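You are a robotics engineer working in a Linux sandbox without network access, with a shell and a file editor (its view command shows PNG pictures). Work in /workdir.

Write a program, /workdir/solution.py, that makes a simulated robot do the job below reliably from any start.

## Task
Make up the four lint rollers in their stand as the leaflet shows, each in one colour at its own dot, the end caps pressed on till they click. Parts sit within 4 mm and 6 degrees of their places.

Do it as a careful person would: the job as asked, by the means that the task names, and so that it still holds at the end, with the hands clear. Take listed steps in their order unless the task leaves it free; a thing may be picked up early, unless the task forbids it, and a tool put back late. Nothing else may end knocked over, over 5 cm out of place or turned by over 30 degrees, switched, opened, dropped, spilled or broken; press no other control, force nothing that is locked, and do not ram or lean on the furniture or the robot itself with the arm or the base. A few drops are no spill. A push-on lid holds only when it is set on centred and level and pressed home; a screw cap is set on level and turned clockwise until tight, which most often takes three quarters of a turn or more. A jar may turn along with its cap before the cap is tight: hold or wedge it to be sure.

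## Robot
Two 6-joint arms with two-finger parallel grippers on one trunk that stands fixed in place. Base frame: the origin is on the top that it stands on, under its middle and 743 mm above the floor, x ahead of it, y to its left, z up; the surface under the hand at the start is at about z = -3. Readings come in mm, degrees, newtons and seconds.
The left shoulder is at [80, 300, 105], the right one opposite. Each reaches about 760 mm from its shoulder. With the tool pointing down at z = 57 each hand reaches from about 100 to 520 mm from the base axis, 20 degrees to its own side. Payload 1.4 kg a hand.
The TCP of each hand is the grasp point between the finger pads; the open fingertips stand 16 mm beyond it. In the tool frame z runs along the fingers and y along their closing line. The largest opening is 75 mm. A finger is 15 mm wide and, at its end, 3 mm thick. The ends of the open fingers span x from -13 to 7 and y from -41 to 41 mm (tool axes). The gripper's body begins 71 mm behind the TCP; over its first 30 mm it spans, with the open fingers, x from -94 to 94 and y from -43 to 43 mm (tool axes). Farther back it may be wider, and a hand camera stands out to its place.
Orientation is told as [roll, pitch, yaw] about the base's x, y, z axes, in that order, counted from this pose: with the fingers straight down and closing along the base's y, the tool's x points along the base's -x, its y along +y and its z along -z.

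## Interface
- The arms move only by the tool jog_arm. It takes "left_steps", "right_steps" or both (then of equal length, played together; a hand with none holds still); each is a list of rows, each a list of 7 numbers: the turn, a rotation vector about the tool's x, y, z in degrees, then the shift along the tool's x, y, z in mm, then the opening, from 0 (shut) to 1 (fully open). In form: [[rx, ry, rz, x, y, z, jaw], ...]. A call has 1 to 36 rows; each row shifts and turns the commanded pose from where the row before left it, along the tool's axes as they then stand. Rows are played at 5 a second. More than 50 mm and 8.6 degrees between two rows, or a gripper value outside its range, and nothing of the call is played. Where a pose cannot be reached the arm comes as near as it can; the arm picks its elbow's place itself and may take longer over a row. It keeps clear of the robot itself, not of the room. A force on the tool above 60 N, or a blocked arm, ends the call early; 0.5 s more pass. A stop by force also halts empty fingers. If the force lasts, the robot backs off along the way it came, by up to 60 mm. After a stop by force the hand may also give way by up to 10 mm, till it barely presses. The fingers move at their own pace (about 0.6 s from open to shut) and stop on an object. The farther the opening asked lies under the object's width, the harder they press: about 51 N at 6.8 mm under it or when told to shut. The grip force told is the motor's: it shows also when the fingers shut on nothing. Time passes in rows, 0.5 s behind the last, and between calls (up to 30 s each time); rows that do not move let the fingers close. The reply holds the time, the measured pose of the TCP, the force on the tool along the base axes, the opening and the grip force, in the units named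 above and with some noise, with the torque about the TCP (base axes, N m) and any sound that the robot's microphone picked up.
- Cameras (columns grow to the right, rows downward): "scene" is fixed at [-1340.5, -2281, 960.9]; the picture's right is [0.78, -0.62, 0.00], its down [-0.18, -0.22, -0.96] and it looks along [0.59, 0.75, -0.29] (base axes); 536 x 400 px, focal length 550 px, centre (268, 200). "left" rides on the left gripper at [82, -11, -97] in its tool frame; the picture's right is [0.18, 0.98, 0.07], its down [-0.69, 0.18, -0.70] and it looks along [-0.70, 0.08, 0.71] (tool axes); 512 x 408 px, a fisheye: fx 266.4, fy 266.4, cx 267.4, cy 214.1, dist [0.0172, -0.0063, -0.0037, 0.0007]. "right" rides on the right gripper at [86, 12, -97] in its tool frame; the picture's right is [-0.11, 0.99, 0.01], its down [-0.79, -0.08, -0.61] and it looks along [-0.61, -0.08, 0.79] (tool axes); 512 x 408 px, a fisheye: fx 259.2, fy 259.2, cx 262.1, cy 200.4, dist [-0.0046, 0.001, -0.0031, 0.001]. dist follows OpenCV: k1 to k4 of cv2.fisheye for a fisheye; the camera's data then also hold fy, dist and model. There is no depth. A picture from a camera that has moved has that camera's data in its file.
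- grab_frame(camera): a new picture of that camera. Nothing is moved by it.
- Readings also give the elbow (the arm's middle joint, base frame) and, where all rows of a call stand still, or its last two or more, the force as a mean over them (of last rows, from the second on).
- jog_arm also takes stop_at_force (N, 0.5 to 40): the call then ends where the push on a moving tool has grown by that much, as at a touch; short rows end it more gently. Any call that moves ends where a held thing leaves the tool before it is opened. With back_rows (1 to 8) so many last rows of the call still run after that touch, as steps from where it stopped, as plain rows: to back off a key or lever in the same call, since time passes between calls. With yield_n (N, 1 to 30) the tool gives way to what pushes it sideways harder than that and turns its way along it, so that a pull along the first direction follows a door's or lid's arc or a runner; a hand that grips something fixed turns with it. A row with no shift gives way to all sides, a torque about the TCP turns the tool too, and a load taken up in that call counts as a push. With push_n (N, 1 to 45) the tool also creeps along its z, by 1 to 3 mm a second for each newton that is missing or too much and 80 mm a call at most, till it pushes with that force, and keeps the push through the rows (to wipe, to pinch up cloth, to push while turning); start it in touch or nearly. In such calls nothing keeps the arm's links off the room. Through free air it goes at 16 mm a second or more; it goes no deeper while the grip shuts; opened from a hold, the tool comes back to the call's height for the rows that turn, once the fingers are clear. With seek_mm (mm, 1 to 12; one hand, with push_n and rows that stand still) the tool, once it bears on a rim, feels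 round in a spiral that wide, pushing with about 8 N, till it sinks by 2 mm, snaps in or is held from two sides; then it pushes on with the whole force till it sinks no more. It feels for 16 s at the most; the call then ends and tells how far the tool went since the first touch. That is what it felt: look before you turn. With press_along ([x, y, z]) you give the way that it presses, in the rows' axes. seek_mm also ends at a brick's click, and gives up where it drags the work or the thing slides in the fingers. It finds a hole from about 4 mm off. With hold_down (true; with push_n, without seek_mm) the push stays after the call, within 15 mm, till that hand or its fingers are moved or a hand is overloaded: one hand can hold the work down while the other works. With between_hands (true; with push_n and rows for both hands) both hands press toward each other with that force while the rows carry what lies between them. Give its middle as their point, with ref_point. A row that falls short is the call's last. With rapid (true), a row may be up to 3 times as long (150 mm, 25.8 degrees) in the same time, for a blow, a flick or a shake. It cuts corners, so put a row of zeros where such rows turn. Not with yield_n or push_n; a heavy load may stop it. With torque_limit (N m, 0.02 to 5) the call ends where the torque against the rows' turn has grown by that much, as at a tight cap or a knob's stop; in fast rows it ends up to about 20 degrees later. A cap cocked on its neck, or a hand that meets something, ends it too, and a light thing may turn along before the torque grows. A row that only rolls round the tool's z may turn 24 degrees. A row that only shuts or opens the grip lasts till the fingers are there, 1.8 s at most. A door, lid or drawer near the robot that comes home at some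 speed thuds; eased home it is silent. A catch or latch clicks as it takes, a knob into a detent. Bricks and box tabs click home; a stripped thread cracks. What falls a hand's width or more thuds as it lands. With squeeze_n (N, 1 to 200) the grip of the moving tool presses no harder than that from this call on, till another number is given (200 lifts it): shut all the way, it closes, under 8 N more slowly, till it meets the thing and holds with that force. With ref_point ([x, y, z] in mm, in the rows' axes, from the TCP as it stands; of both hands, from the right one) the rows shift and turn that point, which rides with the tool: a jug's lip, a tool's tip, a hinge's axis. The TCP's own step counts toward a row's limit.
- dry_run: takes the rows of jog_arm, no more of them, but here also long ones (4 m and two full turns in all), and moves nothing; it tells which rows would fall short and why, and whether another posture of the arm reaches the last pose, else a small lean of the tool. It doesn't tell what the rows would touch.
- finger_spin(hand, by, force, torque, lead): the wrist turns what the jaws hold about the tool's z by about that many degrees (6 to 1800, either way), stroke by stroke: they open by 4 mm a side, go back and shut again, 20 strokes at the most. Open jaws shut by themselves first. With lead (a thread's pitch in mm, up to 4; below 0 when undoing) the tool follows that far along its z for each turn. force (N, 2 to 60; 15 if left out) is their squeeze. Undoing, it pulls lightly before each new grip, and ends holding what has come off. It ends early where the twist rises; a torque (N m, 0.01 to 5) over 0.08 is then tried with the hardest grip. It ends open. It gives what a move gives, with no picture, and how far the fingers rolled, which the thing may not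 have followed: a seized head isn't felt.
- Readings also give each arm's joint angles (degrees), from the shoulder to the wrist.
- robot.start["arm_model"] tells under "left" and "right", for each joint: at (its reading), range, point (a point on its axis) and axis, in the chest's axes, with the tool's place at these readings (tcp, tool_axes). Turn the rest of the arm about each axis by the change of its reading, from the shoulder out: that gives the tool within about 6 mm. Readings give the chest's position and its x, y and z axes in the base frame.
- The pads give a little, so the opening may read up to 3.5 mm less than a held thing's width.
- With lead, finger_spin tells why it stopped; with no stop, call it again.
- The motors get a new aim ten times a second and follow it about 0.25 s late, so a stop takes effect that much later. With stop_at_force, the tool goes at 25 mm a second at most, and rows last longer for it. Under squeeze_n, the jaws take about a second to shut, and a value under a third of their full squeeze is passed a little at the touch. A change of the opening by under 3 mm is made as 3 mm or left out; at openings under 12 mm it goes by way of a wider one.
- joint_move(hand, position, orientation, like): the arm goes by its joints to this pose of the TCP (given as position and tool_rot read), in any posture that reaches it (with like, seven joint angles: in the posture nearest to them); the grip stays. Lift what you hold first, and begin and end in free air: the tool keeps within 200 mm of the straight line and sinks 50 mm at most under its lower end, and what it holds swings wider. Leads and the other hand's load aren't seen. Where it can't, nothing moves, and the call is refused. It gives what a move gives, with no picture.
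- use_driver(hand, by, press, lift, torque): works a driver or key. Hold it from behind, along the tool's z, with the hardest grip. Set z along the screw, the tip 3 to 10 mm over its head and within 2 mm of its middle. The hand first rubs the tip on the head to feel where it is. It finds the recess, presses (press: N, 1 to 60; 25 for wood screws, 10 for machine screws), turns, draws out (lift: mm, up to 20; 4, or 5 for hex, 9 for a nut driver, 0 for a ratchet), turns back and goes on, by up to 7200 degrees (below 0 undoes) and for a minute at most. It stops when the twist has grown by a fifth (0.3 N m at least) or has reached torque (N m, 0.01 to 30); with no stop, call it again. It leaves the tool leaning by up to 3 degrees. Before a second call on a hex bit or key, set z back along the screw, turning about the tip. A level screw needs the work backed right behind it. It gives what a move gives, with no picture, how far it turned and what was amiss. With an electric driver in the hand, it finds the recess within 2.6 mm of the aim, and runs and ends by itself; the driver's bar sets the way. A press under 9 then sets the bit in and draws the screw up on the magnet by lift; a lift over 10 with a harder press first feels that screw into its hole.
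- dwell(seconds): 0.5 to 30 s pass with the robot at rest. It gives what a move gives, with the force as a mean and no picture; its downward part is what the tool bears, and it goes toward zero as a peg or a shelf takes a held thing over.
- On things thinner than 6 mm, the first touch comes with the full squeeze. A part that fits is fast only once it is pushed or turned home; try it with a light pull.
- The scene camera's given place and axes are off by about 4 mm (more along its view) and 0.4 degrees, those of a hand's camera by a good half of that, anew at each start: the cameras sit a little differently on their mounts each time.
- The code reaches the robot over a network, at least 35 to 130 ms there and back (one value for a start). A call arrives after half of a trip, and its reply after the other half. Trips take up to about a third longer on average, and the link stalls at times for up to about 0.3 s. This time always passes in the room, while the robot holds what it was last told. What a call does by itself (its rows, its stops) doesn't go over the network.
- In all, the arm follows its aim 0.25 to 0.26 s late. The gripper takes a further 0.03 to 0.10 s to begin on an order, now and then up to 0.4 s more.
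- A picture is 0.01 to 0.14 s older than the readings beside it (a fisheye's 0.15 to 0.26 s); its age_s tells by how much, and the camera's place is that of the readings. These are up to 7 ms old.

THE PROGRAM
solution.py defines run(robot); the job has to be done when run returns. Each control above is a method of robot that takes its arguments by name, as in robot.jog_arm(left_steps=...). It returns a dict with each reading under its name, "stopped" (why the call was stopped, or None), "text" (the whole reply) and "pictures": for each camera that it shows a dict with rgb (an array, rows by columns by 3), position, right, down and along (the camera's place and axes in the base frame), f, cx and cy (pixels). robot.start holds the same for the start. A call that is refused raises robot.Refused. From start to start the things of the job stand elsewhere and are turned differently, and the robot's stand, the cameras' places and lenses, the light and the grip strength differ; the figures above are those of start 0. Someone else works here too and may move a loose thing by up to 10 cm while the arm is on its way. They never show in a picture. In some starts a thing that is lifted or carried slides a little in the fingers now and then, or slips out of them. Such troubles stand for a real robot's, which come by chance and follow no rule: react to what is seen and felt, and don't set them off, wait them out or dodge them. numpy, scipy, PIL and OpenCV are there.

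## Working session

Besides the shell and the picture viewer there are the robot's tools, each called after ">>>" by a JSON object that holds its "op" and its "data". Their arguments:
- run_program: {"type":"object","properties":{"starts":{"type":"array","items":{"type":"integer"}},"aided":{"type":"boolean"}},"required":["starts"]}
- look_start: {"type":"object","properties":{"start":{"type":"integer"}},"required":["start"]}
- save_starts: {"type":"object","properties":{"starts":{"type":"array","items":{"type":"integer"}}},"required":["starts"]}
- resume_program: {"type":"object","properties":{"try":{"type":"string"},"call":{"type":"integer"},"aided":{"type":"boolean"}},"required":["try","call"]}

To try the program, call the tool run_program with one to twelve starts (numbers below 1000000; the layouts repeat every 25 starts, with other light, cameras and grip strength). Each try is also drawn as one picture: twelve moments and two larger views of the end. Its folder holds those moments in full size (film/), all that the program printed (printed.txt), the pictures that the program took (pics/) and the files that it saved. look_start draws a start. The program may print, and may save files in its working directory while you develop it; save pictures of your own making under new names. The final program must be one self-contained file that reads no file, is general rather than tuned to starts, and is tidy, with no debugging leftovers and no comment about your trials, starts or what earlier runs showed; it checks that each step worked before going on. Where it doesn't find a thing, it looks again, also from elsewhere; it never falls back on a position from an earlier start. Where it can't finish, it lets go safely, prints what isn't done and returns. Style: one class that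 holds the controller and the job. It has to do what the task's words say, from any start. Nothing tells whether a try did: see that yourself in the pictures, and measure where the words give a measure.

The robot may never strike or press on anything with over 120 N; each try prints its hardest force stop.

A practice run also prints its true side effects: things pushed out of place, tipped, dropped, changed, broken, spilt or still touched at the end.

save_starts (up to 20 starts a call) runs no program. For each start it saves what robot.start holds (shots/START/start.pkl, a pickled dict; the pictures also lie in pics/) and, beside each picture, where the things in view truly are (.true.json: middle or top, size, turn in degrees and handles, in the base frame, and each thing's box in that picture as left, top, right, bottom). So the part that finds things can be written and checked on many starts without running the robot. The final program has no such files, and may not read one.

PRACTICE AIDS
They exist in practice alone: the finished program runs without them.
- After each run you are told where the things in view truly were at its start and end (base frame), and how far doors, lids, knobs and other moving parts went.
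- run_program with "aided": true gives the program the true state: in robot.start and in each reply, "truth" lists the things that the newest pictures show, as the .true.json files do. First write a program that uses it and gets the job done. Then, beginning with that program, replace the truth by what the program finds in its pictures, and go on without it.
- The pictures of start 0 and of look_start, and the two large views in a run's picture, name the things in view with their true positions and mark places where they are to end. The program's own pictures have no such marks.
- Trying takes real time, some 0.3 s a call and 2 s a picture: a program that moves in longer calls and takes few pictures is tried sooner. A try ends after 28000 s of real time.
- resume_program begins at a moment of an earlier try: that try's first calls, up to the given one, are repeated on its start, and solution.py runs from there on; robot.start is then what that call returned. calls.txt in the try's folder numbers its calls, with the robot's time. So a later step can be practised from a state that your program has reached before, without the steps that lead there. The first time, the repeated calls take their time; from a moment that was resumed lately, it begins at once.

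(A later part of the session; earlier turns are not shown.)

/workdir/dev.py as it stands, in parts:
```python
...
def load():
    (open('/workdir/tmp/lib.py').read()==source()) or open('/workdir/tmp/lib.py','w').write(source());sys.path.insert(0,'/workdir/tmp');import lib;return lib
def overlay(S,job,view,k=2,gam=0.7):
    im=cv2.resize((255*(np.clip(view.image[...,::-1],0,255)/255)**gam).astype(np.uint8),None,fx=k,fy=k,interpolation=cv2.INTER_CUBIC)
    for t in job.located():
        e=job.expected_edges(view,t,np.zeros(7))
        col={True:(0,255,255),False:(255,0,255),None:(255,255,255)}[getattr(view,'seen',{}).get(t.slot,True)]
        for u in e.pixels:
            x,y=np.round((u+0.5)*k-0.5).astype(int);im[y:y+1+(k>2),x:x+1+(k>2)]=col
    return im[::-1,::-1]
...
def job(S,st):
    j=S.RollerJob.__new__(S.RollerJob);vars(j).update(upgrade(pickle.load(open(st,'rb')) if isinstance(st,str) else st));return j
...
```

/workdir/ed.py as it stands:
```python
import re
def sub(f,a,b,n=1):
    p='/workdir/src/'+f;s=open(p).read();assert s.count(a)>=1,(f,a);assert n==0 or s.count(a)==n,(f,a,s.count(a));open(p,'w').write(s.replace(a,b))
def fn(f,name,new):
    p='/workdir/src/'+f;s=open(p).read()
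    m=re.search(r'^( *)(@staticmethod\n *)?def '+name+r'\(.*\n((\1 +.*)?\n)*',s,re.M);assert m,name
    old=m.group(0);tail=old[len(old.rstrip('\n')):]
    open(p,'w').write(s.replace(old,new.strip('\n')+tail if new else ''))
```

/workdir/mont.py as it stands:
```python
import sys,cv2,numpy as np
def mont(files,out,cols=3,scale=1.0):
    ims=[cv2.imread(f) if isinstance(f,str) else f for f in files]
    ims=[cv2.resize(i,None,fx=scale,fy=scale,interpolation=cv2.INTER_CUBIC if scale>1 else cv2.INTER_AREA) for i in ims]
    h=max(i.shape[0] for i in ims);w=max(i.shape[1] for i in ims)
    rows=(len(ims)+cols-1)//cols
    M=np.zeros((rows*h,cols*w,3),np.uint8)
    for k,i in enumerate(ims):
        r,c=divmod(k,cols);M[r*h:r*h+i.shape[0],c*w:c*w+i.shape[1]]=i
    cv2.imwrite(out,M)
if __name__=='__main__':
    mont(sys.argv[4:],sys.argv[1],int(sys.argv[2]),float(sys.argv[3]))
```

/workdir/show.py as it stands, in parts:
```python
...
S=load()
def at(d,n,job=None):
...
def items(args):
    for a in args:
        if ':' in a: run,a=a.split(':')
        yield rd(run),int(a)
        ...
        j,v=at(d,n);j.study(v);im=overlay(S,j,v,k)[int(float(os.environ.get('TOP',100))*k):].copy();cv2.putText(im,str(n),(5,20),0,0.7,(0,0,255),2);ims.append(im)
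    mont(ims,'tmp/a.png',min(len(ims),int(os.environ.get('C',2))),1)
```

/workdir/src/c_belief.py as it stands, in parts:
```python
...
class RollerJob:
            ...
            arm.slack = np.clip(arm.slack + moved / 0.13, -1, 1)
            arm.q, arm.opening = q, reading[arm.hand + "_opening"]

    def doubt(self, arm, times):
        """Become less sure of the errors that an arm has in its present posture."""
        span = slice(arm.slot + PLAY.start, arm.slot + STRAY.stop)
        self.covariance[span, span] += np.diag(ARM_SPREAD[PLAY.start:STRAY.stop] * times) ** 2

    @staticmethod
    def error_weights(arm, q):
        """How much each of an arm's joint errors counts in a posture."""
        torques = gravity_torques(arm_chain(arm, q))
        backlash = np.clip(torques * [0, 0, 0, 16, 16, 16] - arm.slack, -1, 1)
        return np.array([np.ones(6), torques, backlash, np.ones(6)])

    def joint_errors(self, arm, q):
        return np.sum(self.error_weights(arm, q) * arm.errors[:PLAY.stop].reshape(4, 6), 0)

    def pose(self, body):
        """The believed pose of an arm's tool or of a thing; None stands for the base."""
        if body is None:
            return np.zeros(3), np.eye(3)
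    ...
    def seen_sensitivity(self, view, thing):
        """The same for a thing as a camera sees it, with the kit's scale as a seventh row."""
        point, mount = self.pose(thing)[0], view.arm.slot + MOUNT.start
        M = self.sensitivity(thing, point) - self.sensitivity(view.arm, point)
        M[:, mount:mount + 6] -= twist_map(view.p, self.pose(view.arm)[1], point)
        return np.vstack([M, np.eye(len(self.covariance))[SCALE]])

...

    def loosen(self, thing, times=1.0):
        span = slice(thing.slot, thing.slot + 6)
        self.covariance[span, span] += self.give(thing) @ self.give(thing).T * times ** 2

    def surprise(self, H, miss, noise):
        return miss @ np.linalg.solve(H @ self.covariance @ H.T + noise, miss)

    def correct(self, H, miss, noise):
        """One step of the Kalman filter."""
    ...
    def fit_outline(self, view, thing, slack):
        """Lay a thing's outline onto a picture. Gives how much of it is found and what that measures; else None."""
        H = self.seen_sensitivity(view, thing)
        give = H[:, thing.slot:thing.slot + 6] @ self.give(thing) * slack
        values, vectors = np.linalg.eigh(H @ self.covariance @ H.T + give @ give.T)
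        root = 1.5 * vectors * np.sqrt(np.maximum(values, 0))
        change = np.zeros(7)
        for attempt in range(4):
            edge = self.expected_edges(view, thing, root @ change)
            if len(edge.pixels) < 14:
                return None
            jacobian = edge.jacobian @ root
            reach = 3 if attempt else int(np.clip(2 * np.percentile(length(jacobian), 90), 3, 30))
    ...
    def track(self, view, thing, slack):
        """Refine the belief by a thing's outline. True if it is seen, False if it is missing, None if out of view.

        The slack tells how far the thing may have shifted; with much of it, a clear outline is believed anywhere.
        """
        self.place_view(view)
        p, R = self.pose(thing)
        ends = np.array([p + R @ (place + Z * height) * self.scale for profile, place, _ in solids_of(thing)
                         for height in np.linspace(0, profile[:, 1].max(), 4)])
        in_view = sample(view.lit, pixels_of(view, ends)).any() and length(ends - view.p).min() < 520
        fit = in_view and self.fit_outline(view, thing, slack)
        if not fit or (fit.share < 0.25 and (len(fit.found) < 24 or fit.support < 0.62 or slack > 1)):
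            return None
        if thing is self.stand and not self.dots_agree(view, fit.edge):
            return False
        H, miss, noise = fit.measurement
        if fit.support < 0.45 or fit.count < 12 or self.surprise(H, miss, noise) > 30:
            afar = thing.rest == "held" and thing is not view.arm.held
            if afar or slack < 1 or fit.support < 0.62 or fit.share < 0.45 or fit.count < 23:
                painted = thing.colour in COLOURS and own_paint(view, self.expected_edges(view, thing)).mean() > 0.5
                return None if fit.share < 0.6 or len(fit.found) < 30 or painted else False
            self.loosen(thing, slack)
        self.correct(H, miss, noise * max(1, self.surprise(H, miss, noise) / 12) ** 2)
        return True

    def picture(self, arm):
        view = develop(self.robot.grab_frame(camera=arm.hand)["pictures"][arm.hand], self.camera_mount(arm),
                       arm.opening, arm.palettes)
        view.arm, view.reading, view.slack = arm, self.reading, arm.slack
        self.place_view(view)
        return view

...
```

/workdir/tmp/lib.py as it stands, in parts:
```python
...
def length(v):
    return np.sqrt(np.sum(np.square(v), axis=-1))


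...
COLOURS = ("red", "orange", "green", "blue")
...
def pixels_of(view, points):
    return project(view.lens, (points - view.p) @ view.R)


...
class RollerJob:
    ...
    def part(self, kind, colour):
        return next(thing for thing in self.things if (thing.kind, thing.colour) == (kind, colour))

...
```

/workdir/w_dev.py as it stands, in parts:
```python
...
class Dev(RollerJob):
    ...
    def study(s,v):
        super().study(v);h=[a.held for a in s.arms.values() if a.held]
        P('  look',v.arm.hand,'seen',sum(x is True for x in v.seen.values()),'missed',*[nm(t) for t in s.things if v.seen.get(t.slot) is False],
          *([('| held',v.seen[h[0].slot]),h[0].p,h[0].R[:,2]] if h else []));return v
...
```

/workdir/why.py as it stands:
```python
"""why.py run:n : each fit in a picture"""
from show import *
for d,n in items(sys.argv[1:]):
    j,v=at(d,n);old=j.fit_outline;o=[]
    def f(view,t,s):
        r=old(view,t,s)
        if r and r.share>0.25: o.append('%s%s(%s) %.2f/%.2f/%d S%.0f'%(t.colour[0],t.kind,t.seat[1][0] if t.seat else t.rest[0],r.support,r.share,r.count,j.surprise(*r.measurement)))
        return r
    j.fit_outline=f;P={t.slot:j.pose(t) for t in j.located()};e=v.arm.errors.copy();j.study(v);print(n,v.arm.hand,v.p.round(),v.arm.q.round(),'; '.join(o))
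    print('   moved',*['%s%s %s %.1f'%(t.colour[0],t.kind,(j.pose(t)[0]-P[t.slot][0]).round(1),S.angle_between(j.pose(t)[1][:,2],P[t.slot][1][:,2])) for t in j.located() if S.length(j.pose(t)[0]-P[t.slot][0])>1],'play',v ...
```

```bash
cd /workdir && cat > t128.py <<'E'
from show import *
ims=[]
for d,n in items(sys.argv[2:]):
    j,v=at(d,n);j.study(v);k=5;h=j.part('handle',sys.argv[1]);p,R=j.pose(h)
    u=S.pixels_of(v,(p+R[:,2]*185)[None])[0];im=overlay(S,j,v,k)[::-1,::-1];im=np.pad(im,((300,300),(300,300),(0,0)));x,y=(u*k).astype(int)+300
    im=im[y-280:y+280,x-240:x+240][::-1,::-1].copy();cv2.putText(im,str(n),(5,20),0,0.7,(0,0,255),2);ims.append(im)
mont(ims,'tmp/a.png',3,1)
E
python t128.py red 042_143:739 747 785 818 819 864; python why.py 042_143:739 747 785 818 819 | cut -c1-600
```

```text
739 right [  24. -281.  288.] [ 77. -49.  11.  77.  18.  15.] oring(o) 0.15/0.43/3 S9; bring(b) 0.13/0.57/4 S8; ohandle(o) 0.19/0.26/6 S7; gcore(o) 0.76/0.55/48 S45; gcore(r) 0.19/0.32/11 S3; grefill(h) 0.38/0.80/36 S88; grefill(r) 0.17/0.83/34 S7; grefill(g) 0.26/0.91/49 S14; gcore(b) 0.74/0.62/62 S52; gcore(g) 0.62/0.33/33 S21; bcap(s) 0.94/1.00/30 S72; gcore(g) 0.46/0.72/56 S29; bring(b) 0.68/0.42/15 S36; gcore(o) 0.81/0.61/56 S36; gcore(r) 0.44/0.33/28 S15; grefill(h) 1.00/0.81/95 S18; grefill(r) 0.71/0.66/113 S85; grefill(g) 0.92/0.67/126 S106; gcore(b) 0.91/0.65/78 S69; bcap(s) 0.94/1.00
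   moved bstand [-2.6  0.3 -0. ] 0.0 rhandle [-4.9  0.5  0. ] 0.0 ghandle [-3.5 -0.   0. ] 0.1 bhandle [-1.9  0.  -0. ] 0.0 rring [-4.9  0.5  0. ] 0.0 gring [-3.4 -0.2  0. ] 0.1 bring [-1.9  0.  -0. ] 0.0 gcore [-2.9  0.6 -0.3] 2.1 gcore [-5.  -1.8  0.1] 0.9 gcore [-4.9  0.4  0. ] 0.0 grefill [-1.   0.3  0.1] 1.1 play [ 0.19  0.01 -0.1   0.1  -0.48  0.7 ] off [-1.93  0.05 -0.06  3.5  -0.33  2.55] mount [-0.56 -1.11 -1.43 -0.21 -0.08 -0.05]
747 left [147.  32. 291.] [-67.   9. -22.  63.   1.   3.] gcore(r) 0.67/0.41/37 S0; grefill(h) 0.91/0.90/172 S0; rring(r) 0.18/0.31/3 S16; gcore(g) 0.74/0.32/39 S8; grefill(g) 0.95/0.35/72 S1; ocap(s) 0.88/0.69/21 S2; gcap(s) 0.88/1.00/29 S3; bcap(s) 0.97/1.00/30 S1; grefill(r) 0.82/0.64/89 S9
   moved gcore [-1.  -0.7 -0.1] 0.5 grefill [ 0.8 -0.7  0. ] 1.0 grefill [-0.7 -0.8  0.1] 0.1 play [0.   0.   0.01 0.01 0.01 0.01] off [-1.12  0.39 -0.37 -2.16  3.41  0.63] mount [-3.02  2.28  1.62 -0.3  -0.06 -0.04]
785 left [138. 104. 258.] [-61. -16.  10.  47.  -2.   0.] grefill(b) 0.90/0.60/127 S5; gcore(r) 0.45/0.47/25 S6; grefill(h) 0.95/1.00/199 S1; gcore(g) 0.72/0.25/26 S2; grefill(g) 0.76/0.69/93 S3; grefill(r) 0.47/0.69/46 S13; ocap(s) 0.91/1.00/32 S8; gcap(s) 0.83/0.58/15 S1; gcore(r) 0.69/0.61/50 S57
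   moved gcore [-2.6  0.5  0.2] 1.6 play [ 0.03 -0.06 -0.01  0.04 -0.06 -0.04] off [-1.12  0.39 -0.38 -2.13  3.41  0.63] mount [-3.04  2.27  1.56 -0.3  -0.06 -0.03]
818 right [  46. -282.  264.] [ 37. -51.  19.  73.   5.   2.] grefill(b) 0.76/0.77/107 S37; bring(b) 0.65/0.30/11 S18; grefill(o) 0.89/0.75/97 S15; grefill(g) 0.86/0.88/175 S9; gcore(g) 0.61/0.33/37 S5; grefill(r) 0.72/0.67/136 S7; rcap(h) 0.94/0.96/89 S0; gcore(r) 0.62/0.53/69 S12; bcap(s) 0.97/1.00/35 S4; oring(o) 0.75/0.33/12 S1; bring(b) 0.68/0.34/13 S6; grefill(b) 0.78/0.71/101 S152
   moved grefill [-1.1 -1.6 -0.5] 3.1 rcap [-0.7  1.1 -0.1] 0.4 play [ 0.03 -0.17 -0.08 -0.15 -0.26  0.22] off [-1.93  0.03 -0.07  3.48 -0.33  2.56] mount [-0.52 -1.14 -1.51 -0.22 -0.06 -0.07]
819 left [ 59.  99. 259.] [-81. -27.  18.  41. -13.  -7.] grefill(o) 0.76/0.72/134 S6; grefill(g) 0.75/0.78/98 S14; rcap(h) 0.97/0.77/33 S6; grefill(r) 0.64/0.71/63 S8; gcore(r) 0.59/0.48/33 S16; grefill(b) 0.73/0.75/112 S106; grefill(b) 0.83/0.71/122 S259
   moved grefill [ 0.2  2.4 -0.1] 5.0 play [ 0.07  0.03  0.03 -0.05 -0.12 -0.13] off [-1.12  0.39 -0.39 -2.13  3.4   0.63] mount [-2.99  2.27  1.55 -0.3  -0.05 -0.04]
```

View /workdir/tmp/a.png

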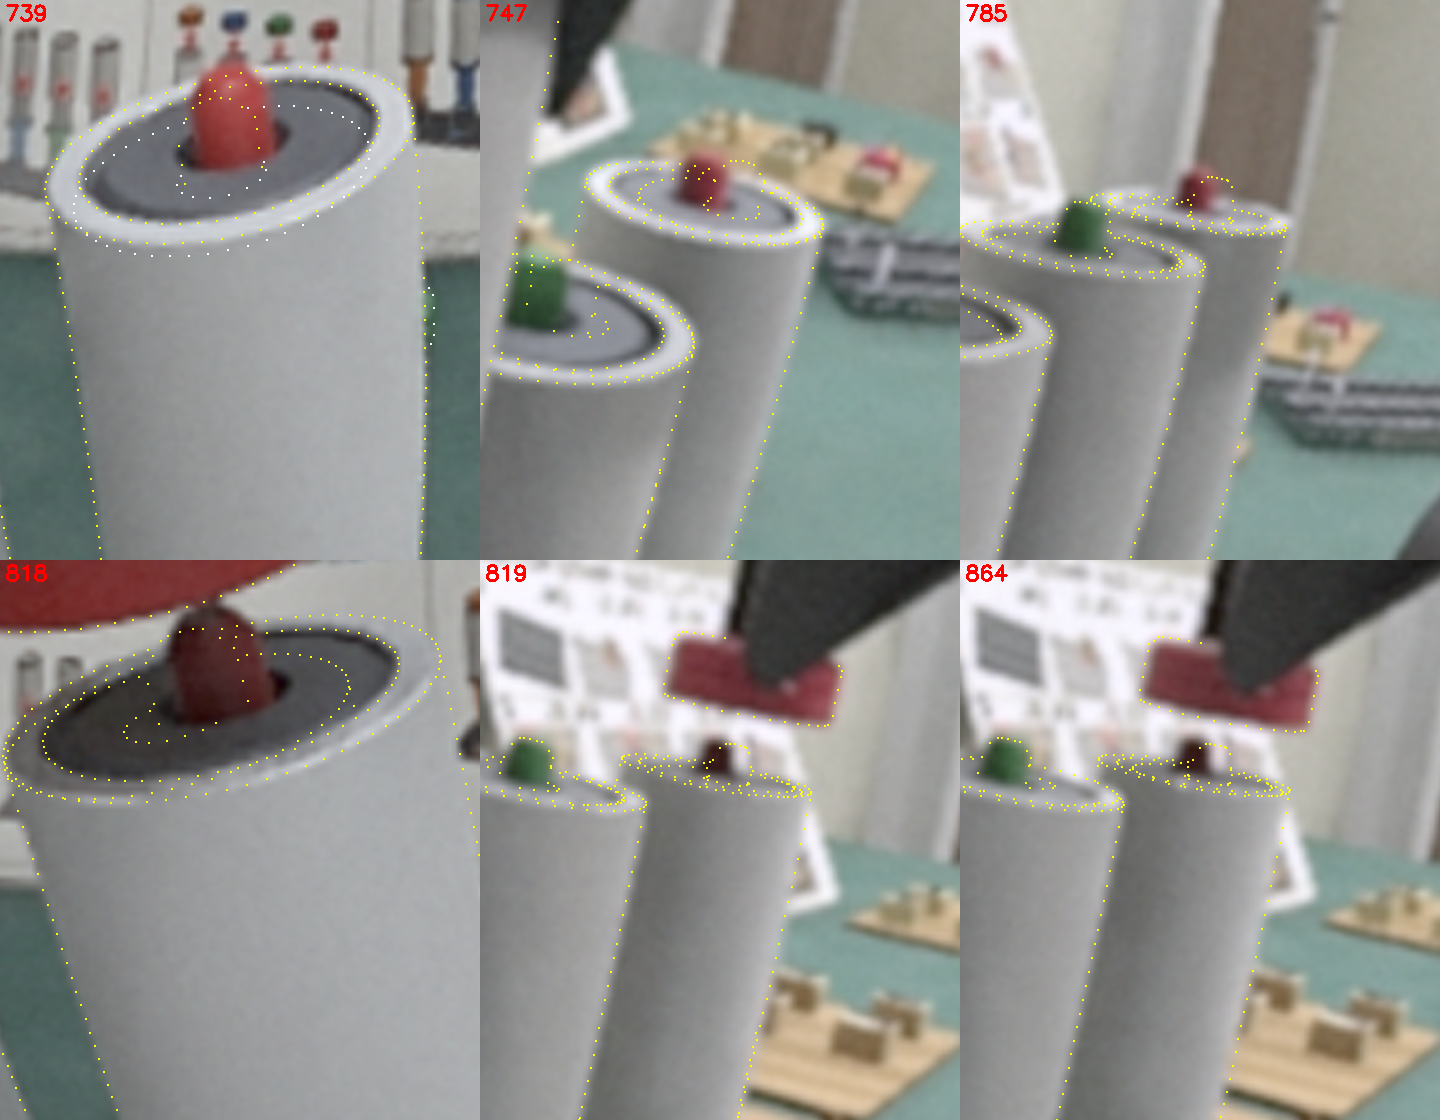

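```bash
cd /workdir && cp tmp/lib.py tmp/lib_old.py && cp -r src tmp/src_042 && grep -n "self.give\|self.loosen" src/*.py | cut -c1-150 && cat > e1.py <<'E'
from ed import *
sub('c_belief.py','''    def loosen(self, thing, times=1.0):''','''    @staticmethod
    def shifting(thing):
        """What has shifted if a thing is off its place, and how readily: a threaded part only goes with its handle."""
        return (thing.parent, 0.4) if thing.rest == "threaded" else (thing, 1)

    def loosen(self, thing, times=1.0):''')
sub('c_belief.py','''        H = self.seen_sensitivity(view, thing)
        give = H[:, thing.slot:thing.slot + 6] @ self.give(thing) * slack
''','''        H, (body, ease) = self.seen_sensitivity(view, thing), self.shifting(thing)
        give = H[:, body.slot:body.slot + 6] @ self.give(body) * ease * slack
''')
sub('c_belief.py','''            self.loosen(thing, slack)
        self.correct(H''','''            body, ease = self.shifting(thing)
            self.loosen(body, ease * slack)
        self.correct(H''')
E
python e1.py && python -c "import dev;dev.load()" && cat > t129.py <<'E'
from dev import *
S=load();import lib_old as O
def one(M,f):
    st,h,pic=pickle.load(open(f,'rb'));j=job(M,st);j.robot=M.Record(grab_frame=lambda camera:{'pictures':{camera:pic}})
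    a=tops(j);v=j.picture(j.arms[h]);j.study(v)
    return a,tops(j),[v.seen.get(t.slot) for t in j.things if t.rest=='threaded']
def tops(j): return np.array([(lambda p,R:(p+R[:,2]*211*j.scale)[:2])(*j.pose(j.part('handle',c))) for c in S.COLOURS])
for r in sys.argv[1:]:
    out=[]
    for f in sorted(glob.glob(f'runs/{r}/v*.pkl')):
        st=pickle.load(open(f,'rb'))[0]
        if sum(t.rest=='threaded' for t in st['things'])<4: continue
        a,o,so=one(O,f);_,n,sn=one(S,f);out.append((f[-8:-4],a,o,n,so,sn))
    ref=np.median([x[2] for x in out],0)
    eo=np.array([S.length(x[2]-ref) for x in out]);en=np.array([S.length(x[3]-ref) for x in out])
    print(r,len(out),'old',np.percentile(eo,[50,90,99,100]),'new',np.percentile(en,[50,90,99,100]),'seen/missed old',sum(x[4].count(True) for x in out),sum(x[4].count(False) for x in out),'new',sum(x[5].count(True) for x in out),sum(x[5].count(False) for x in out))
    print('   ',*['%s:%s %.1f>%.1f'%(out[i][0],S.COLOURS[k][0],eo[i,k],en[i,k]) for i,k in zip(*np.nonzero(np.abs(eo-en)>1))],flush=True)
E
export OMP_NUM_THREADS=1; (timeout 550 python t129.py 042_start143 042_start139 042_start150 042_start154 > tmp/o1.txt 2>&1 &) ; timeout 550 python t129.py 042_start136 040_start112 042_start155 042_start149 > tmp/o2.txt 2>&1; sleep 15; cat tmp/o1.txt tmp/o2.txt
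```

```text
src/c_belief.py:161:        self.covariance[span, span] += self.give(thing) @ self.give(thing).T * times ** 2
src/c_belief.py:256:        give = H[:, thing.slot:thing.slot + 6] @ self.give(thing) * slack
src/c_belief.py:319:            self.loosen(thing, slack)
src/c_belief.py:340:                self.loosen(self.stand)
src/c_belief.py:353:            self.loosen(self.stand, 2)
src/d_motion.py:369:                self.loosen(thing, 6)
src/f_job.py:57:            self.loosen(thing, 3)
src/f_job.py:64:        self.loosen(thing, 1.2)
src/f_job.py:84:        self.loosen(thing, 2 if slid or tipped else 0.5)
src/f_job.py:91:        self.loosen(thing, 3)
src/f_job.py:158:        self.loosen(self.stand, 0.15)
src/f_job.py:160:            self.loosen(thing, 0.5)
042_start143 226 old [0.69 2.29 4.55 5.58] new [0.72 2.71 5.57 8.33] seen/missed old 1130 1 new 1129 2
    0533:g 0.4>1.8 0538:g 0.5>2.8 0612:b 0.3>5.0 0651:o 1.3>3.8 0651:b 0.6>2.8 0655:g 0.6>7.6 0666:g 0.8>8.0 0673:g 0.8>4.6 0674:g 0.7>3.5 0739:r 5.6>0.7 0739:g 3.7>1.3 0755:g 1.8>5.3 0785:r 3.4>6.5 0786:r 3.4>4.7 0819:b 0.5>3.8 0834:r 2.8>8.3 0846:r 2.7>8.3 0993:r 2.5>4.4 1052:b 0.9>3.6 1056:b 1.0>3.6 1099:g 0.5>2.9 1099:b 0.9>2.9 1149:r 0.8>7.3 1156:r 0.9>8.0 1157:g 1.0>2.5 1161:g 1.2>2.3 1162:g 1.1>2.4 1208:g 0.4>4.9 1213:o 0.5>3.2 1213:g 0.4>6.8 1225:o 0.4>2.6 1225:g 0.4>4.2 1226:o 0.4>2.8 1235:o 0.5>2.5 1236:o 0.5>1.9 1239:o 0.3>2.7 1239:b 0.9>2.4 1249:o 0.2>1.9 1249:g 0.3>5.6
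042_start139 152 old [0.46 1.3  2.27 2.86] new [0.47 1.46 3.26 8.03] seen/missed old 786 0 new 783 1
    0509:g 1.9>4.0 0520:b 0.3>1.4 0552:b 0.2>1.9 0557:b 0.3>3.3 0566:r 0.6>3.1 0608:g 2.3>6.5 0626:r 0.1>2.8 0626:g 2.2>4.7 0665:b 0.2>3.3 0686:g 1.1>4.8 0691:o 0.5>8.0 0823:r 0.1>2.3 0856:r 0.3>3.2 0936:b 0.8>2.5 0940:o 1.3>2.8 0940:b 0.8>2.1
042_start150 146 old [0.85 2.1  4.28 4.43] new [0.85 2.13 4.36 4.81] seen/missed old 414 0 new 414 0
    0608:r 1.9>0.8 0631:g 0.7>2.7 0729:b 2.5>4.8 0828:g 0.9>3.8 0999:g 0.3>1.7 1004:g 0.1>2.6
042_start136 167 old [0.54 1.15 2.44 3.59] new [0.55 1.58 3.98 6.52] seen/missed old 684 0 new 676 0
    0541:b 0.2>1.8 0547:b 0.0>3.8 0548:b 0.1>3.9 0622:g 0.3>2.9 0709:g 0.3>4.2 0734:g 1.2>4.3 0752:g 0.7>4.6 0753:g 0.9>3.9 0821:g 0.4>4.1 0829:r 2.5>6.5 0864:o 0.6>3.8 0887:r 1.5>2.9 0912:b 0.8>3.5 0925:b 0.6>2.5 0926:b 0.6>5.9 0947:b 0.7>4.3 1113:b 0.4>2.4 1128:o 0.4>3.7 1132:r 0.8>2.2 1143:r 0.7>3.7
040_start112 146 old [0.31 0.65 1.35 2.21] new [0.31 0.66 2.04 3.73] seen/missed old 722 0 new 726 0
    0547:g 0.7>2.5 0765:g 0.2>3.7 0822:o 0.3>2.2 0893:g 0.3>2.7 0900:g 0.3>2.0 0978:g 1.0>3.4 0982:r 0.3>1.7
042_start155 146 old [0.36 0.86 1.43 2.27] new [0.36 0.86 1.91 2.99] seen/missed old 717 0 new 715 0
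    0751:r 0.4>3.0 0951:r 0.3>2.2
042_start149 160 old [0.41 0.95 2.08 3.4 ] new [0.42 0.99 3.16 5.56] seen/missed old 492 0 new 500 0
    0707:g 0.6>2.1 0725:g 0.9>2.0 0755:g 0.8>4.2 0799:b 2.9>0.7 0806:o 0.2>4.3 0843:r 0.6>2.0 0917:r 2.8>5.6 0944:o 0.4>2.2 0975:r 1.1>3.2 1034:r 0.3>4.8 1042:r 0.3>3.0 1158:r 0.6>3.6
```

```bash
cd /workdir && cat > t130.py <<'E'
from dev import *
S=load()
def top(j,h): p,R=j.pose(h);return (p+R[:,2]*211*j.scale)[:2]
rows=[]
for r in sys.argv[1:]:
    out=[];T=[]
    for f in sorted(glob.glob(f'runs/{r}/v*.pkl')):
        st,h,pic=pickle.load(open(f,'rb'))
        if sum(t.rest=='threaded' for t in st['things'])<4: continue
        j=job(S,st);j.robot=S.Record(grab_frame=lambda camera:{'pictures':{camera:pic}});T.append([top(j,j.part('handle',c)) for c in S.COLOURS])
        fo,tr=j.fit_outline,j.track;last=[None]
        def f2(v,t,s): x=fo(v,t,s);last[0]=x and (x.support,x.share,x.count,j.surprise(*x.measurement));return x
        def t2(v,t,s):
            if t.rest!='threaded' or s<1: return tr(v,t,s)
            a=top(j,t.parent);x=tr(v,t,s)
            if x and last[0][3]>30: out.append((f[-8:-4],t.kind,t.parent.colour,last[0],a,top(j,t.parent)))
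            return x
        j.fit_outline,j.track=f2,t2;j.study(j.picture(j.arms[h]))
    ref=dict(zip(S.COLOURS,np.median(T,0)))
    rows+=[(*x[3],S.length(x[4]-ref[x[2]]),S.length(x[5]-ref[x[2]]),r[-3:]+':'+x[0],x[2][0]+x[1]) for x in out]
rows.sort(reverse=True)
print(len(rows));print(*['%.2f/%.2f/%d S%.0f %.1f>%.1f %s %s'%x for x in rows[:32]],sep='\n')
E
export OMP_NUM_THREADS=1; (timeout 550 python t130.py 042_start143 042_start139 042_start150 > tmp/o1.txt 2>&1 &) ; timeout 550 python t130.py 042_start136 040_start112 042_start155 042_start149 > tmp/o2.txt 2>&1; sleep 5; paste tmp/o1.txt tmp/o2.txt | column -t -s$'\t'; sed -n 345,362p src/c_belief.py
```

```text
            if self.stand.rest:
                self.loosen(self.stand)
            things.sort(key=lambda thing: not view.seen[thing.slot])
            view.seen = {thing.slot: self.track(view, thing, 0.3) for thing in things}
        for thing in self.located():
            seen = view.seen[thing.slot] = view.seen[thing.slot] or self.track(view, thing, 3)
            thing.missed = 0 if seen else thing.missed + (seen is False)
        for thing in self.located()[::-1]:
            carried = [view.seen[other.slot] for other in self.located() if other.parent is thing]
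            if True in carried:
                view.seen[thing.slot], thing.missed = True, 0
            elif False in carried and view.seen[thing.slot] is None:
                thing.missed += 1
        if view.seen.get(self.stand.slot) is False:
            self.loosen(self.stand, 2)
        self.place_view(view)
        return view

bash: column: command not found
```

```bash
cd /workdir && paste tmp/o1.txt tmp/o2.txt; sed -n '/^def edge_candidates/,/^def match_edges/p;/^def match_edges/,/^$/p' src/b_vision.py; sed -n '/^def own_paint/,/^$/p;/^def hidden_by_thing/,/^$/p' src/b_vision.py
```

```text
86	48
1.00/1.00/84 S35 0.9>0.4 143:1242 bcap	1.00/1.00/96 S54 0.4>0.3 149:1072 gcap
1.00/1.00/67 S54 0.5>2.0 143:1236 ocap	1.00/1.00/50 S38 0.3>2.2 112:0822 ocap
1.00/1.00/56 S49 1.4>2.0 139:0936 ocap	1.00/1.00/49 S38 0.2>3.7 136:1128 ocap
1.00/1.00/51 S42 1.3>0.9 139:0952 ocap	1.00/1.00/46 S33 0.3>4.8 149:1034 rcap
1.00/0.81/52 S43 0.9>1.1 139:0958 bcap	1.00/0.60/61 S32 0.3>3.0 149:1042 rcap
1.00/0.81/39 S34 10.0>4.9 143:1208 gcap	0.99/1.00/82 S69 0.2>0.7 112:0953 bcap
0.98/0.91/57 S39 1.1>1.8 139:0976 bcap	0.96/0.57/50 S51 0.7>3.7 136:1143 rcap
0.98/0.73/50 S48 1.1>2.4 143:1162 gcap	0.96/0.86/47 S31 0.6>3.6 149:1158 rcap
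0.98/1.00/49 S47 0.2>1.9 143:1249 ocap	0.96/0.84/229 S99 1.1>3.2 149:0975 rrefill
0.98/1.00/49 S36 0.9>2.4 143:1239 bcap	0.95/1.00/60 S35 0.3>1.8 112:0982 rcap
0.97/1.00/59 S33 0.3>2.7 143:1239 ocap	0.95/0.48/155 S42 0.3>0.7 149:1158 orefill
0.97/0.57/115 S44 0.6>1.6 143:0975 grefill	0.95/1.00/55 S40 0.4>0.7 136:1139 gcap
0.96/0.71/50 S60 1.1>2.5 143:1157 gcap	0.94/0.89/184 S76 0.4>4.1 136:0821 grefill
0.96/1.00/49 S45 0.3>1.1 143:1245 ocap	0.94/0.66/128 S58 0.4>4.2 136:0709 grefill
0.96/1.00/49 S36 1.3>2.8 139:0940 ocap	0.93/1.00/43 S33 1.0>1.7 136:1035 gcap
0.96/1.00/71 S49 0.8>2.5 139:0936 bcap	0.93/1.00/254 S41 0.5>3.8 136:0864 orefill
0.96/1.00/90 S33 1.4>0.9 139:0976 gcap	0.93/0.57/84 S60 0.3>2.9 136:0622 gcore
0.96/0.61/194 S32 3.4>4.7 143:0786 rrefill	0.93/1.00/77 S37 0.6>3.0 155:0751 rcap
0.95/1.00/97 S37 0.9>0.4 139:0877 bcap	0.93/1.00/51 S33 0.4>2.2 155:0951 rcap
0.95/0.94/90 S70 0.4>0.6 143:1218 gcap	0.92/0.89/137 S40 0.6>2.5 112:0547 gcore
0.95/1.00/70 S34 0.3>0.1 139:0861 rcap	0.90/1.00/56 S51 0.4>2.4 136:1113 bcap
0.95/0.73/35 S31 1.2>2.3 143:1161 gcap	0.90/0.71/110 S32 0.9>2.0 149:0725 gcore
0.94/0.66/94 S72 0.3>5.0 143:0612 bcore	0.90/0.86/97 S47 1.1>1.4 155:0475 bcore
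0.94/0.84/46 S48 1.0>1.8 139:0975 bcap	0.90/1.00/61 S48 0.3>2.7 112:0893 gcap
0.94/1.00/45 S33 0.8>2.1 139:0940 bcap	0.89/0.71/100 S39 0.1>1.8 136:0541 bcore
0.94/1.00/59 S30 0.4>2.6 143:1225 ocap	0.88/1.00/69 S75 0.8>2.2 136:1132 rcap
0.93/1.00/57 S39 1.1>1.5 139:0987 bcap	0.88/0.60/81 S64 0.8>4.2 149:0755 gcore
0.93/0.55/40 S44 1.6>1.8 150:1087 bcap	0.88/1.00/50 S37 1.0>3.4 112:0978 gcap
0.93/0.51/40 S43 0.5>2.7 143:0538 gcore	0.88/0.93/162 S185 0.7>4.3 136:0947 brefill
0.92/0.74/49 S105 0.5>8.0 139:0691 oring	0.87/0.84/200 S63 1.5>2.9 136:0887 rrefill
0.92/1.00/93 S65 0.3>1.7 150:0999 gcap	0.86/0.95/145 S36 0.4>1.1 149:0828 ocore
0.92/1.00/58 S36 0.5>2.5 143:1235 ocap	0.86/0.96/151 S128 2.8>5.6 149:0917 rrefill
1.64 2.28] new [0.33 0.82 2.27 5.64] seen/missed old 801 0 new 807 0	
    0449:b 0.1>2.4 0491:g 0.6>4.2 0657:g 0.7>5.6 0755:r 0.8>2.0 0868:b 0.5>2.4 0904:b 0.3>2.1 0917:b 0.6>2.6 0918:b 0.5>2.3	
def edge_candidates(view, edge, reach):
    """For each outline point, the offsets along its normal of the likeliest edges, and how good they are."""
    steps = np.arange(-reach - 3, reach + 3.1, 0.5)
    line = edge.pixels[:, None] + steps[:, None] * edge.normals[:, None]
    along = edge.normals[:, None, ::-1] * [1, -1]
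    colours = cv2.blur(sum(sample(view.image, line + k * along) for k in (-1.2, 0, 1.2)) / 3, (3, 1))
    change = np.roll(colours, -2, 1) - np.roll(colours, 2, 1)
    slope = length(change - 0.55 * change.mean(2, keepdims=True))
    contrast = slope / (colours.mean(2) + 12)
    own = LIKENESS[edge.tints[:, None], sample(view.paints, line, cv2.INTER_NEAREST)]
    inside = np.maximum(np.roll(own, 4, 1), np.roll(own, 6, 1))
    outside = np.minimum(np.roll(own, -4, 1), np.roll(own, -5, 1)) == 1
    vivid = sample(view.vivid, line)
    doubt = np.where(edge.tints[:, None] == TINTS.index("grey"), np.where(edge.creases, 1.0, 0.7)[:, None],
                     np.roll(vivid, -5, 1) < 0.75 * np.roll(vivid, 5, 1))
    before, after = np.roll(slope, 1, 1), np.roll(slope, -1, 1)
    peak = (slope >= before) & (slope > after) & (contrast > 0.05) & (np.abs(steps) <= reach)
    merit = peak * inside * np.where(outside, doubt, 1) * contrast / (contrast + 0.12)
    offsets = steps + 0.25 * (after - before) / np.maximum(2 * slope - before - after, 1e-6)
    best = np.argsort(-merit, 1)[:, :4]
    merit = np.take_along_axis(merit, best, 1)
    return np.where(merit > 0, np.take_along_axis(offsets, best, 1), 0), merit


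def own_paint(view, edge, offsets=0):
    """Which points of an outline, moved outward by the offsets, have the thing's own paint just inside."""
    inward = np.subtract(offsets, [[1.5], [3]])[..., None] * edge.normals
    return (sample(view.paints, edge.pixels + inward, cv2.INTER_NEAREST) == edge.tints).any(0)


def lightness(view, edge):
    """How much lighter than the bench a thing is just inside its outline."""
    return np.percentile(sample(view.image, edge.pixels - 3 * edge.normals).mean(1), 70) / view.light


def match_edges(jacobian, offsets, merit, starts, widths):
def match_edges(jacobian, offsets, merit, starts, widths):
    """The change, in standard deviations, that lays the outline best onto the edges, and each point's edge."""
    change = starts
    for width in widths:
        miss = offsets - (change @ jacobian.T)[..., None]
        fit = merit * np.exp(-0.5 * (miss / width) ** 2)
        weights = fit.max(2)
        chosen = offsets[np.arange(len(offsets)), fit.argmax(2)]
        weighted = jacobian.T * (4 * weights / width ** 2)[:, None]
        change = np.linalg.solve(weighted @ jacobian + np.eye(starts.shape[1]), weighted @ chosen[..., None])[..., 0]
    best = np.argmax(weights.sum(1) - 0.1 * np.sum(change ** 2, 1))
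    return change[best], chosen[best], weights[best]

def own_paint(view, edge, offsets=0):
    """Which points of an outline, moved outward by the offsets, have the thing's own paint just inside."""
    inward = np.subtract(offsets, [[1.5], [3]])[..., None] * edge.normals
    return (sample(view.paints, edge.pixels + inward, cv2.INTER_NEAREST) == edge.tints).any(0)
```

```bash
cd /workdir && cp tmp/src_042/c_belief.py src/ && cat > e1.py <<'E'
from ed import *
sub('c_belief.py','''            self.loosen(thing, slack)
        self.correct(H''','''            if thing.rest == "threaded":
                self.loosen(thing.parent, 0.15)
            else:
                self.loosen(thing, slack)
        self.correct(H''')
sub('c_belief.py','''with much of it, a clear outline is believed anywhere.
''','''with much of it, a clear outline is believed anywhere.
        A threaded part can't leave its rod, though, and so only draws its handle along a little.
''')
E
python e1.py && python -c "import dev;dev.load()"; export OMP_NUM_THREADS=1; timeout 550 python t129.py 042_start143 042_start139 042_start150 > tmp/o1.txt 2>&1 & timeout 550 python t129.py 042_start136 040_start112 042_start149 > tmp/o2.txt 2>&1; wait; cat tmp/o1.txt tmp/o2.txt; python why.py 042_143:739 | cut -c1-1500;  awk '$1>=730 && $1<=756' runs/042_start143/log.txt | cut -c1-150
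```

```text
042_start143 226 old [0.69 2.29 4.55 5.58] new [0.7  2.33 4.55 5.67] seen/missed old 1130 1 new 1130 1
    1099:b 0.9>2.1
042_start139 152 old [0.46 1.3  2.27 2.86] new [0.46 1.3  2.27 2.86] seen/missed old 786 0 new 786 0
   
042_start150 146 old [0.85 2.1  4.28 4.43] new [0.85 2.1  4.28 4.47] seen/missed old 414 0 new 414 0
   
042_start136 167 old [0.54 1.15 2.44 3.59] new [0.54 1.17 2.44 3.64] seen/missed old 684 0 new 684 0
   
040_start112 146 old [0.31 0.65 1.35 2.21] new [0.31 0.66 1.35 2.21] seen/missed old 722 0 new 722 0
   
042_start149 160 old [0.41 0.95 2.08 3.4 ] new [0.42 0.95 2.08 4.24] seen/missed old 492 0 new 492 0
    0799:b 2.9>4.2
739 right [  24. -281.  287.] [ 77. -49.  11.  77.  18.  15.] oring(o) 0.15/0.43/3 S9; bring(b) 0.13/0.57/4 S8; ohandle(o) 0.19/0.26/6 S7; gcore(o) 0.76/0.55/48 S45; gcore(r) 0.19/0.32/11 S3; grefill(h) 0.38/0.80/36 S88; grefill(r) 0.17/0.83/34 S7; grefill(g) 0.26/0.91/49 S14; gcore(b) 0.74/0.62/62 S52; gcore(g) 0.62/0.33/33 S21; bcap(s) 0.94/1.00/30 S72; gcore(g) 0.46/0.72/56 S29; bring(b) 0.68/0.42/15 S36; gcore(o) 0.81/0.61/56 S36; gcore(r) 0.44/0.33/28 S15; grefill(h) 1.00/0.81/95 S18; grefill(r) 0.71/0.66/113 S85; grefill(g) 0.92/0.67/126 S106; gcore(b) 0.91/0.65/78 S69; bcap(s) 0.94/1.00/31 S30; oring(o) 0.80/0.43/16 S11; bring(b) 0.76/0.46/19 S40; gcore(b) 0.90/0.65/78 S75; gcore(o) 0.85/0.66/64 S16; gcore(r) 0.82/0.35/51 S57; grefill(r) 0.91/0.86/193 S94; grefill(g) 0.93/0.69/131 S68
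   moved bstand [-2.5 -0.2 -0. ] 0.0 rhandle [-5.2 -0.   0. ] 0.1 ghandle [-3.5 -0.6 -0. ] 0.1 bhandle [-1.7 -0.5 -0. ] 0.1 rring [-5.1 -0.1  0. ] 0.1 gring [-3.4 -0.8  0. ] 0.1 bring [-1.6 -0.7 -0. ] 0.1 gcore [-2.1 -0.7 -0.1] 0.3 gcore [-4.7 -2.2  0.1] 0.8 gcore [-5.1 -0.1  0. ] 0.1 grefill [-5.1 -0.1  0. ] 0.1 grefill [-3.4 -0.9 -0.2] 0.1 play [ 0.15 -0.02 -0.   -0.07 -0.32  0.68] off [-1.93  0.06 -0.07  3.49 -0.33  2.55] mount [-0.56 -1.11 -1.43 -0.21 -0.08 -0.05]
731   look left seen 3 missed ('| held', True) [50.42  0.12 54.24] [-0.67  0.   -0.74]
735   look left seen 12 missed ('| held', True) [50.55  0.12 54.36] [-0.68  0.   -0.74]
736    glide [200.6 -82.9 293.6] err [-0.8  0.6 -1.9] F [2.0, -3.0, 3.5]
738   look left seen 13 missed ('| held', True) [50.63  0.12 54.38] [-0.68  0.   -0.73]
739   look right seen 13 missed ('| held', True) [50.54  0.15 54.52] [-0.68  0.   -0.74]
740    glide [202.5 -81.8 295.7] err [ 0.4  0.8 -3.2] F [-1.5, 2.0, -4.0]
741    glide [198.6 -82.8 287.7] err [ 1.5  1.2 -1.7] F [0.9, -2.2, 0.9]
741     over mouth 1.3 [1.3  1.57]
742    glide [202.5 -81.8 295.7] err [-2.   0.1  0.5] F [-1.1, 2.9, -2.9]
743    glide [197.9 -83.6 287.7] err [ 1.9 -0.1 -1.2] F [1.5, -3.2, 3.2]
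743     over mouth 1.8 [ 1.06 -0.58]
744    glide [202.5 -81.8 295.7] err [-1.8  0.1  0.6] F [-2.1, 2.8, -4.9]
745    glide [197.4 -83.3 287.7] err [ 2.3 -0.7 -1.4] F [2.4, -3.2, 2.8]
745     over mouth 1.6 [ 0.75 -0.55]
745     over mouth 1.6 [ 0.75 -0.55]
746    glide [199.6 -83.9 273.7] err [ 0.3 -0.  -0.8] F [1.1, -3.7, 3.1]
746     over mouth -11.8 [ 0.97 -0.32]
747   look left seen 11 missed ('| held', True) [50.55  0.14 54.5 ] [-0.68  0.   -0.74]
748   look right seen 15 missed ('| held', True) [50.49  0.14 54.44] [-0.67  0.   -0.74]
748     over mouth -12.0 [-0.5  -0.29]
748     over mouth -12.0 [-0.5  -0.29]
749    glide [200.4 -82.8 244.8] err [-1.3  0.5 -0.3] F [1.4, -3.7, 1.0]
750    glide [200.1 -82.6 214.8] err [-0.4  0.6 -1.4] F [1.2, -2.8, 1.8]
751    glide [199.7 -82.4 184.8] err [0.2 0.3 0.7] F [0.7, -3.5, 1.1]
752  jaws [63.56] 63.3 0.1
753    glide [187.9 -41.2 234.4] err [-0.4 -1.5 -0.6] F [-1.0, 0.0, -1.6]
755   look left seen 12 missed
756   look right seen 15 missed
756     over mouth -99.3 [-0.93 -0.4 ]
756     over mouth -99.3 [-0.93 -0.4 ]
756  placed -0.501676614129344 [-0.93 -0.4   0.  ] tilt 0.3
756 MOVE t=1160 real=1622 grefill0 left ('refill', 'orange') merit 4.5 lean 50 h 59 slide 0 [522.  84.  -2.] [-62. -18.  33.  26.   2.   0.]
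```

```bash
cd /workdir && awk '$1>=188 && $1<=206' runs/042_start149/log.txt | cut -c1-170; K=1.25 TOP=0 C=3 python show.py 042_149:209 210 215 227 228 233
```

```text
192   look right seen 2 missed
193    glide [ 466.8 -367.1   45.6] err [ 0.7 -1.4  1.4] F [0.0, -0.9, 1.8]
195   look right seen 2 missed
196    glide [ 468.1 -367.    31.6] err [-0.4 -0.2  0.8] F [1.1, -0.2, 1.8]
197  jaws [ 0 35] 9.2 33.7
198    glide [ 466.8 -366.9   75.9] err [ 2.6 -0.5 -0.9] F [0.1, -0.2, -2.8]
200   look right seen 2 missed ('| held', True) [210.27   0.78 -18.87] [-0.99 -0.    0.11]
206   look right seen 3 missed ('| held', True) [209.89   1.82 -29.66] [-0.99 -0.    0.15]
```

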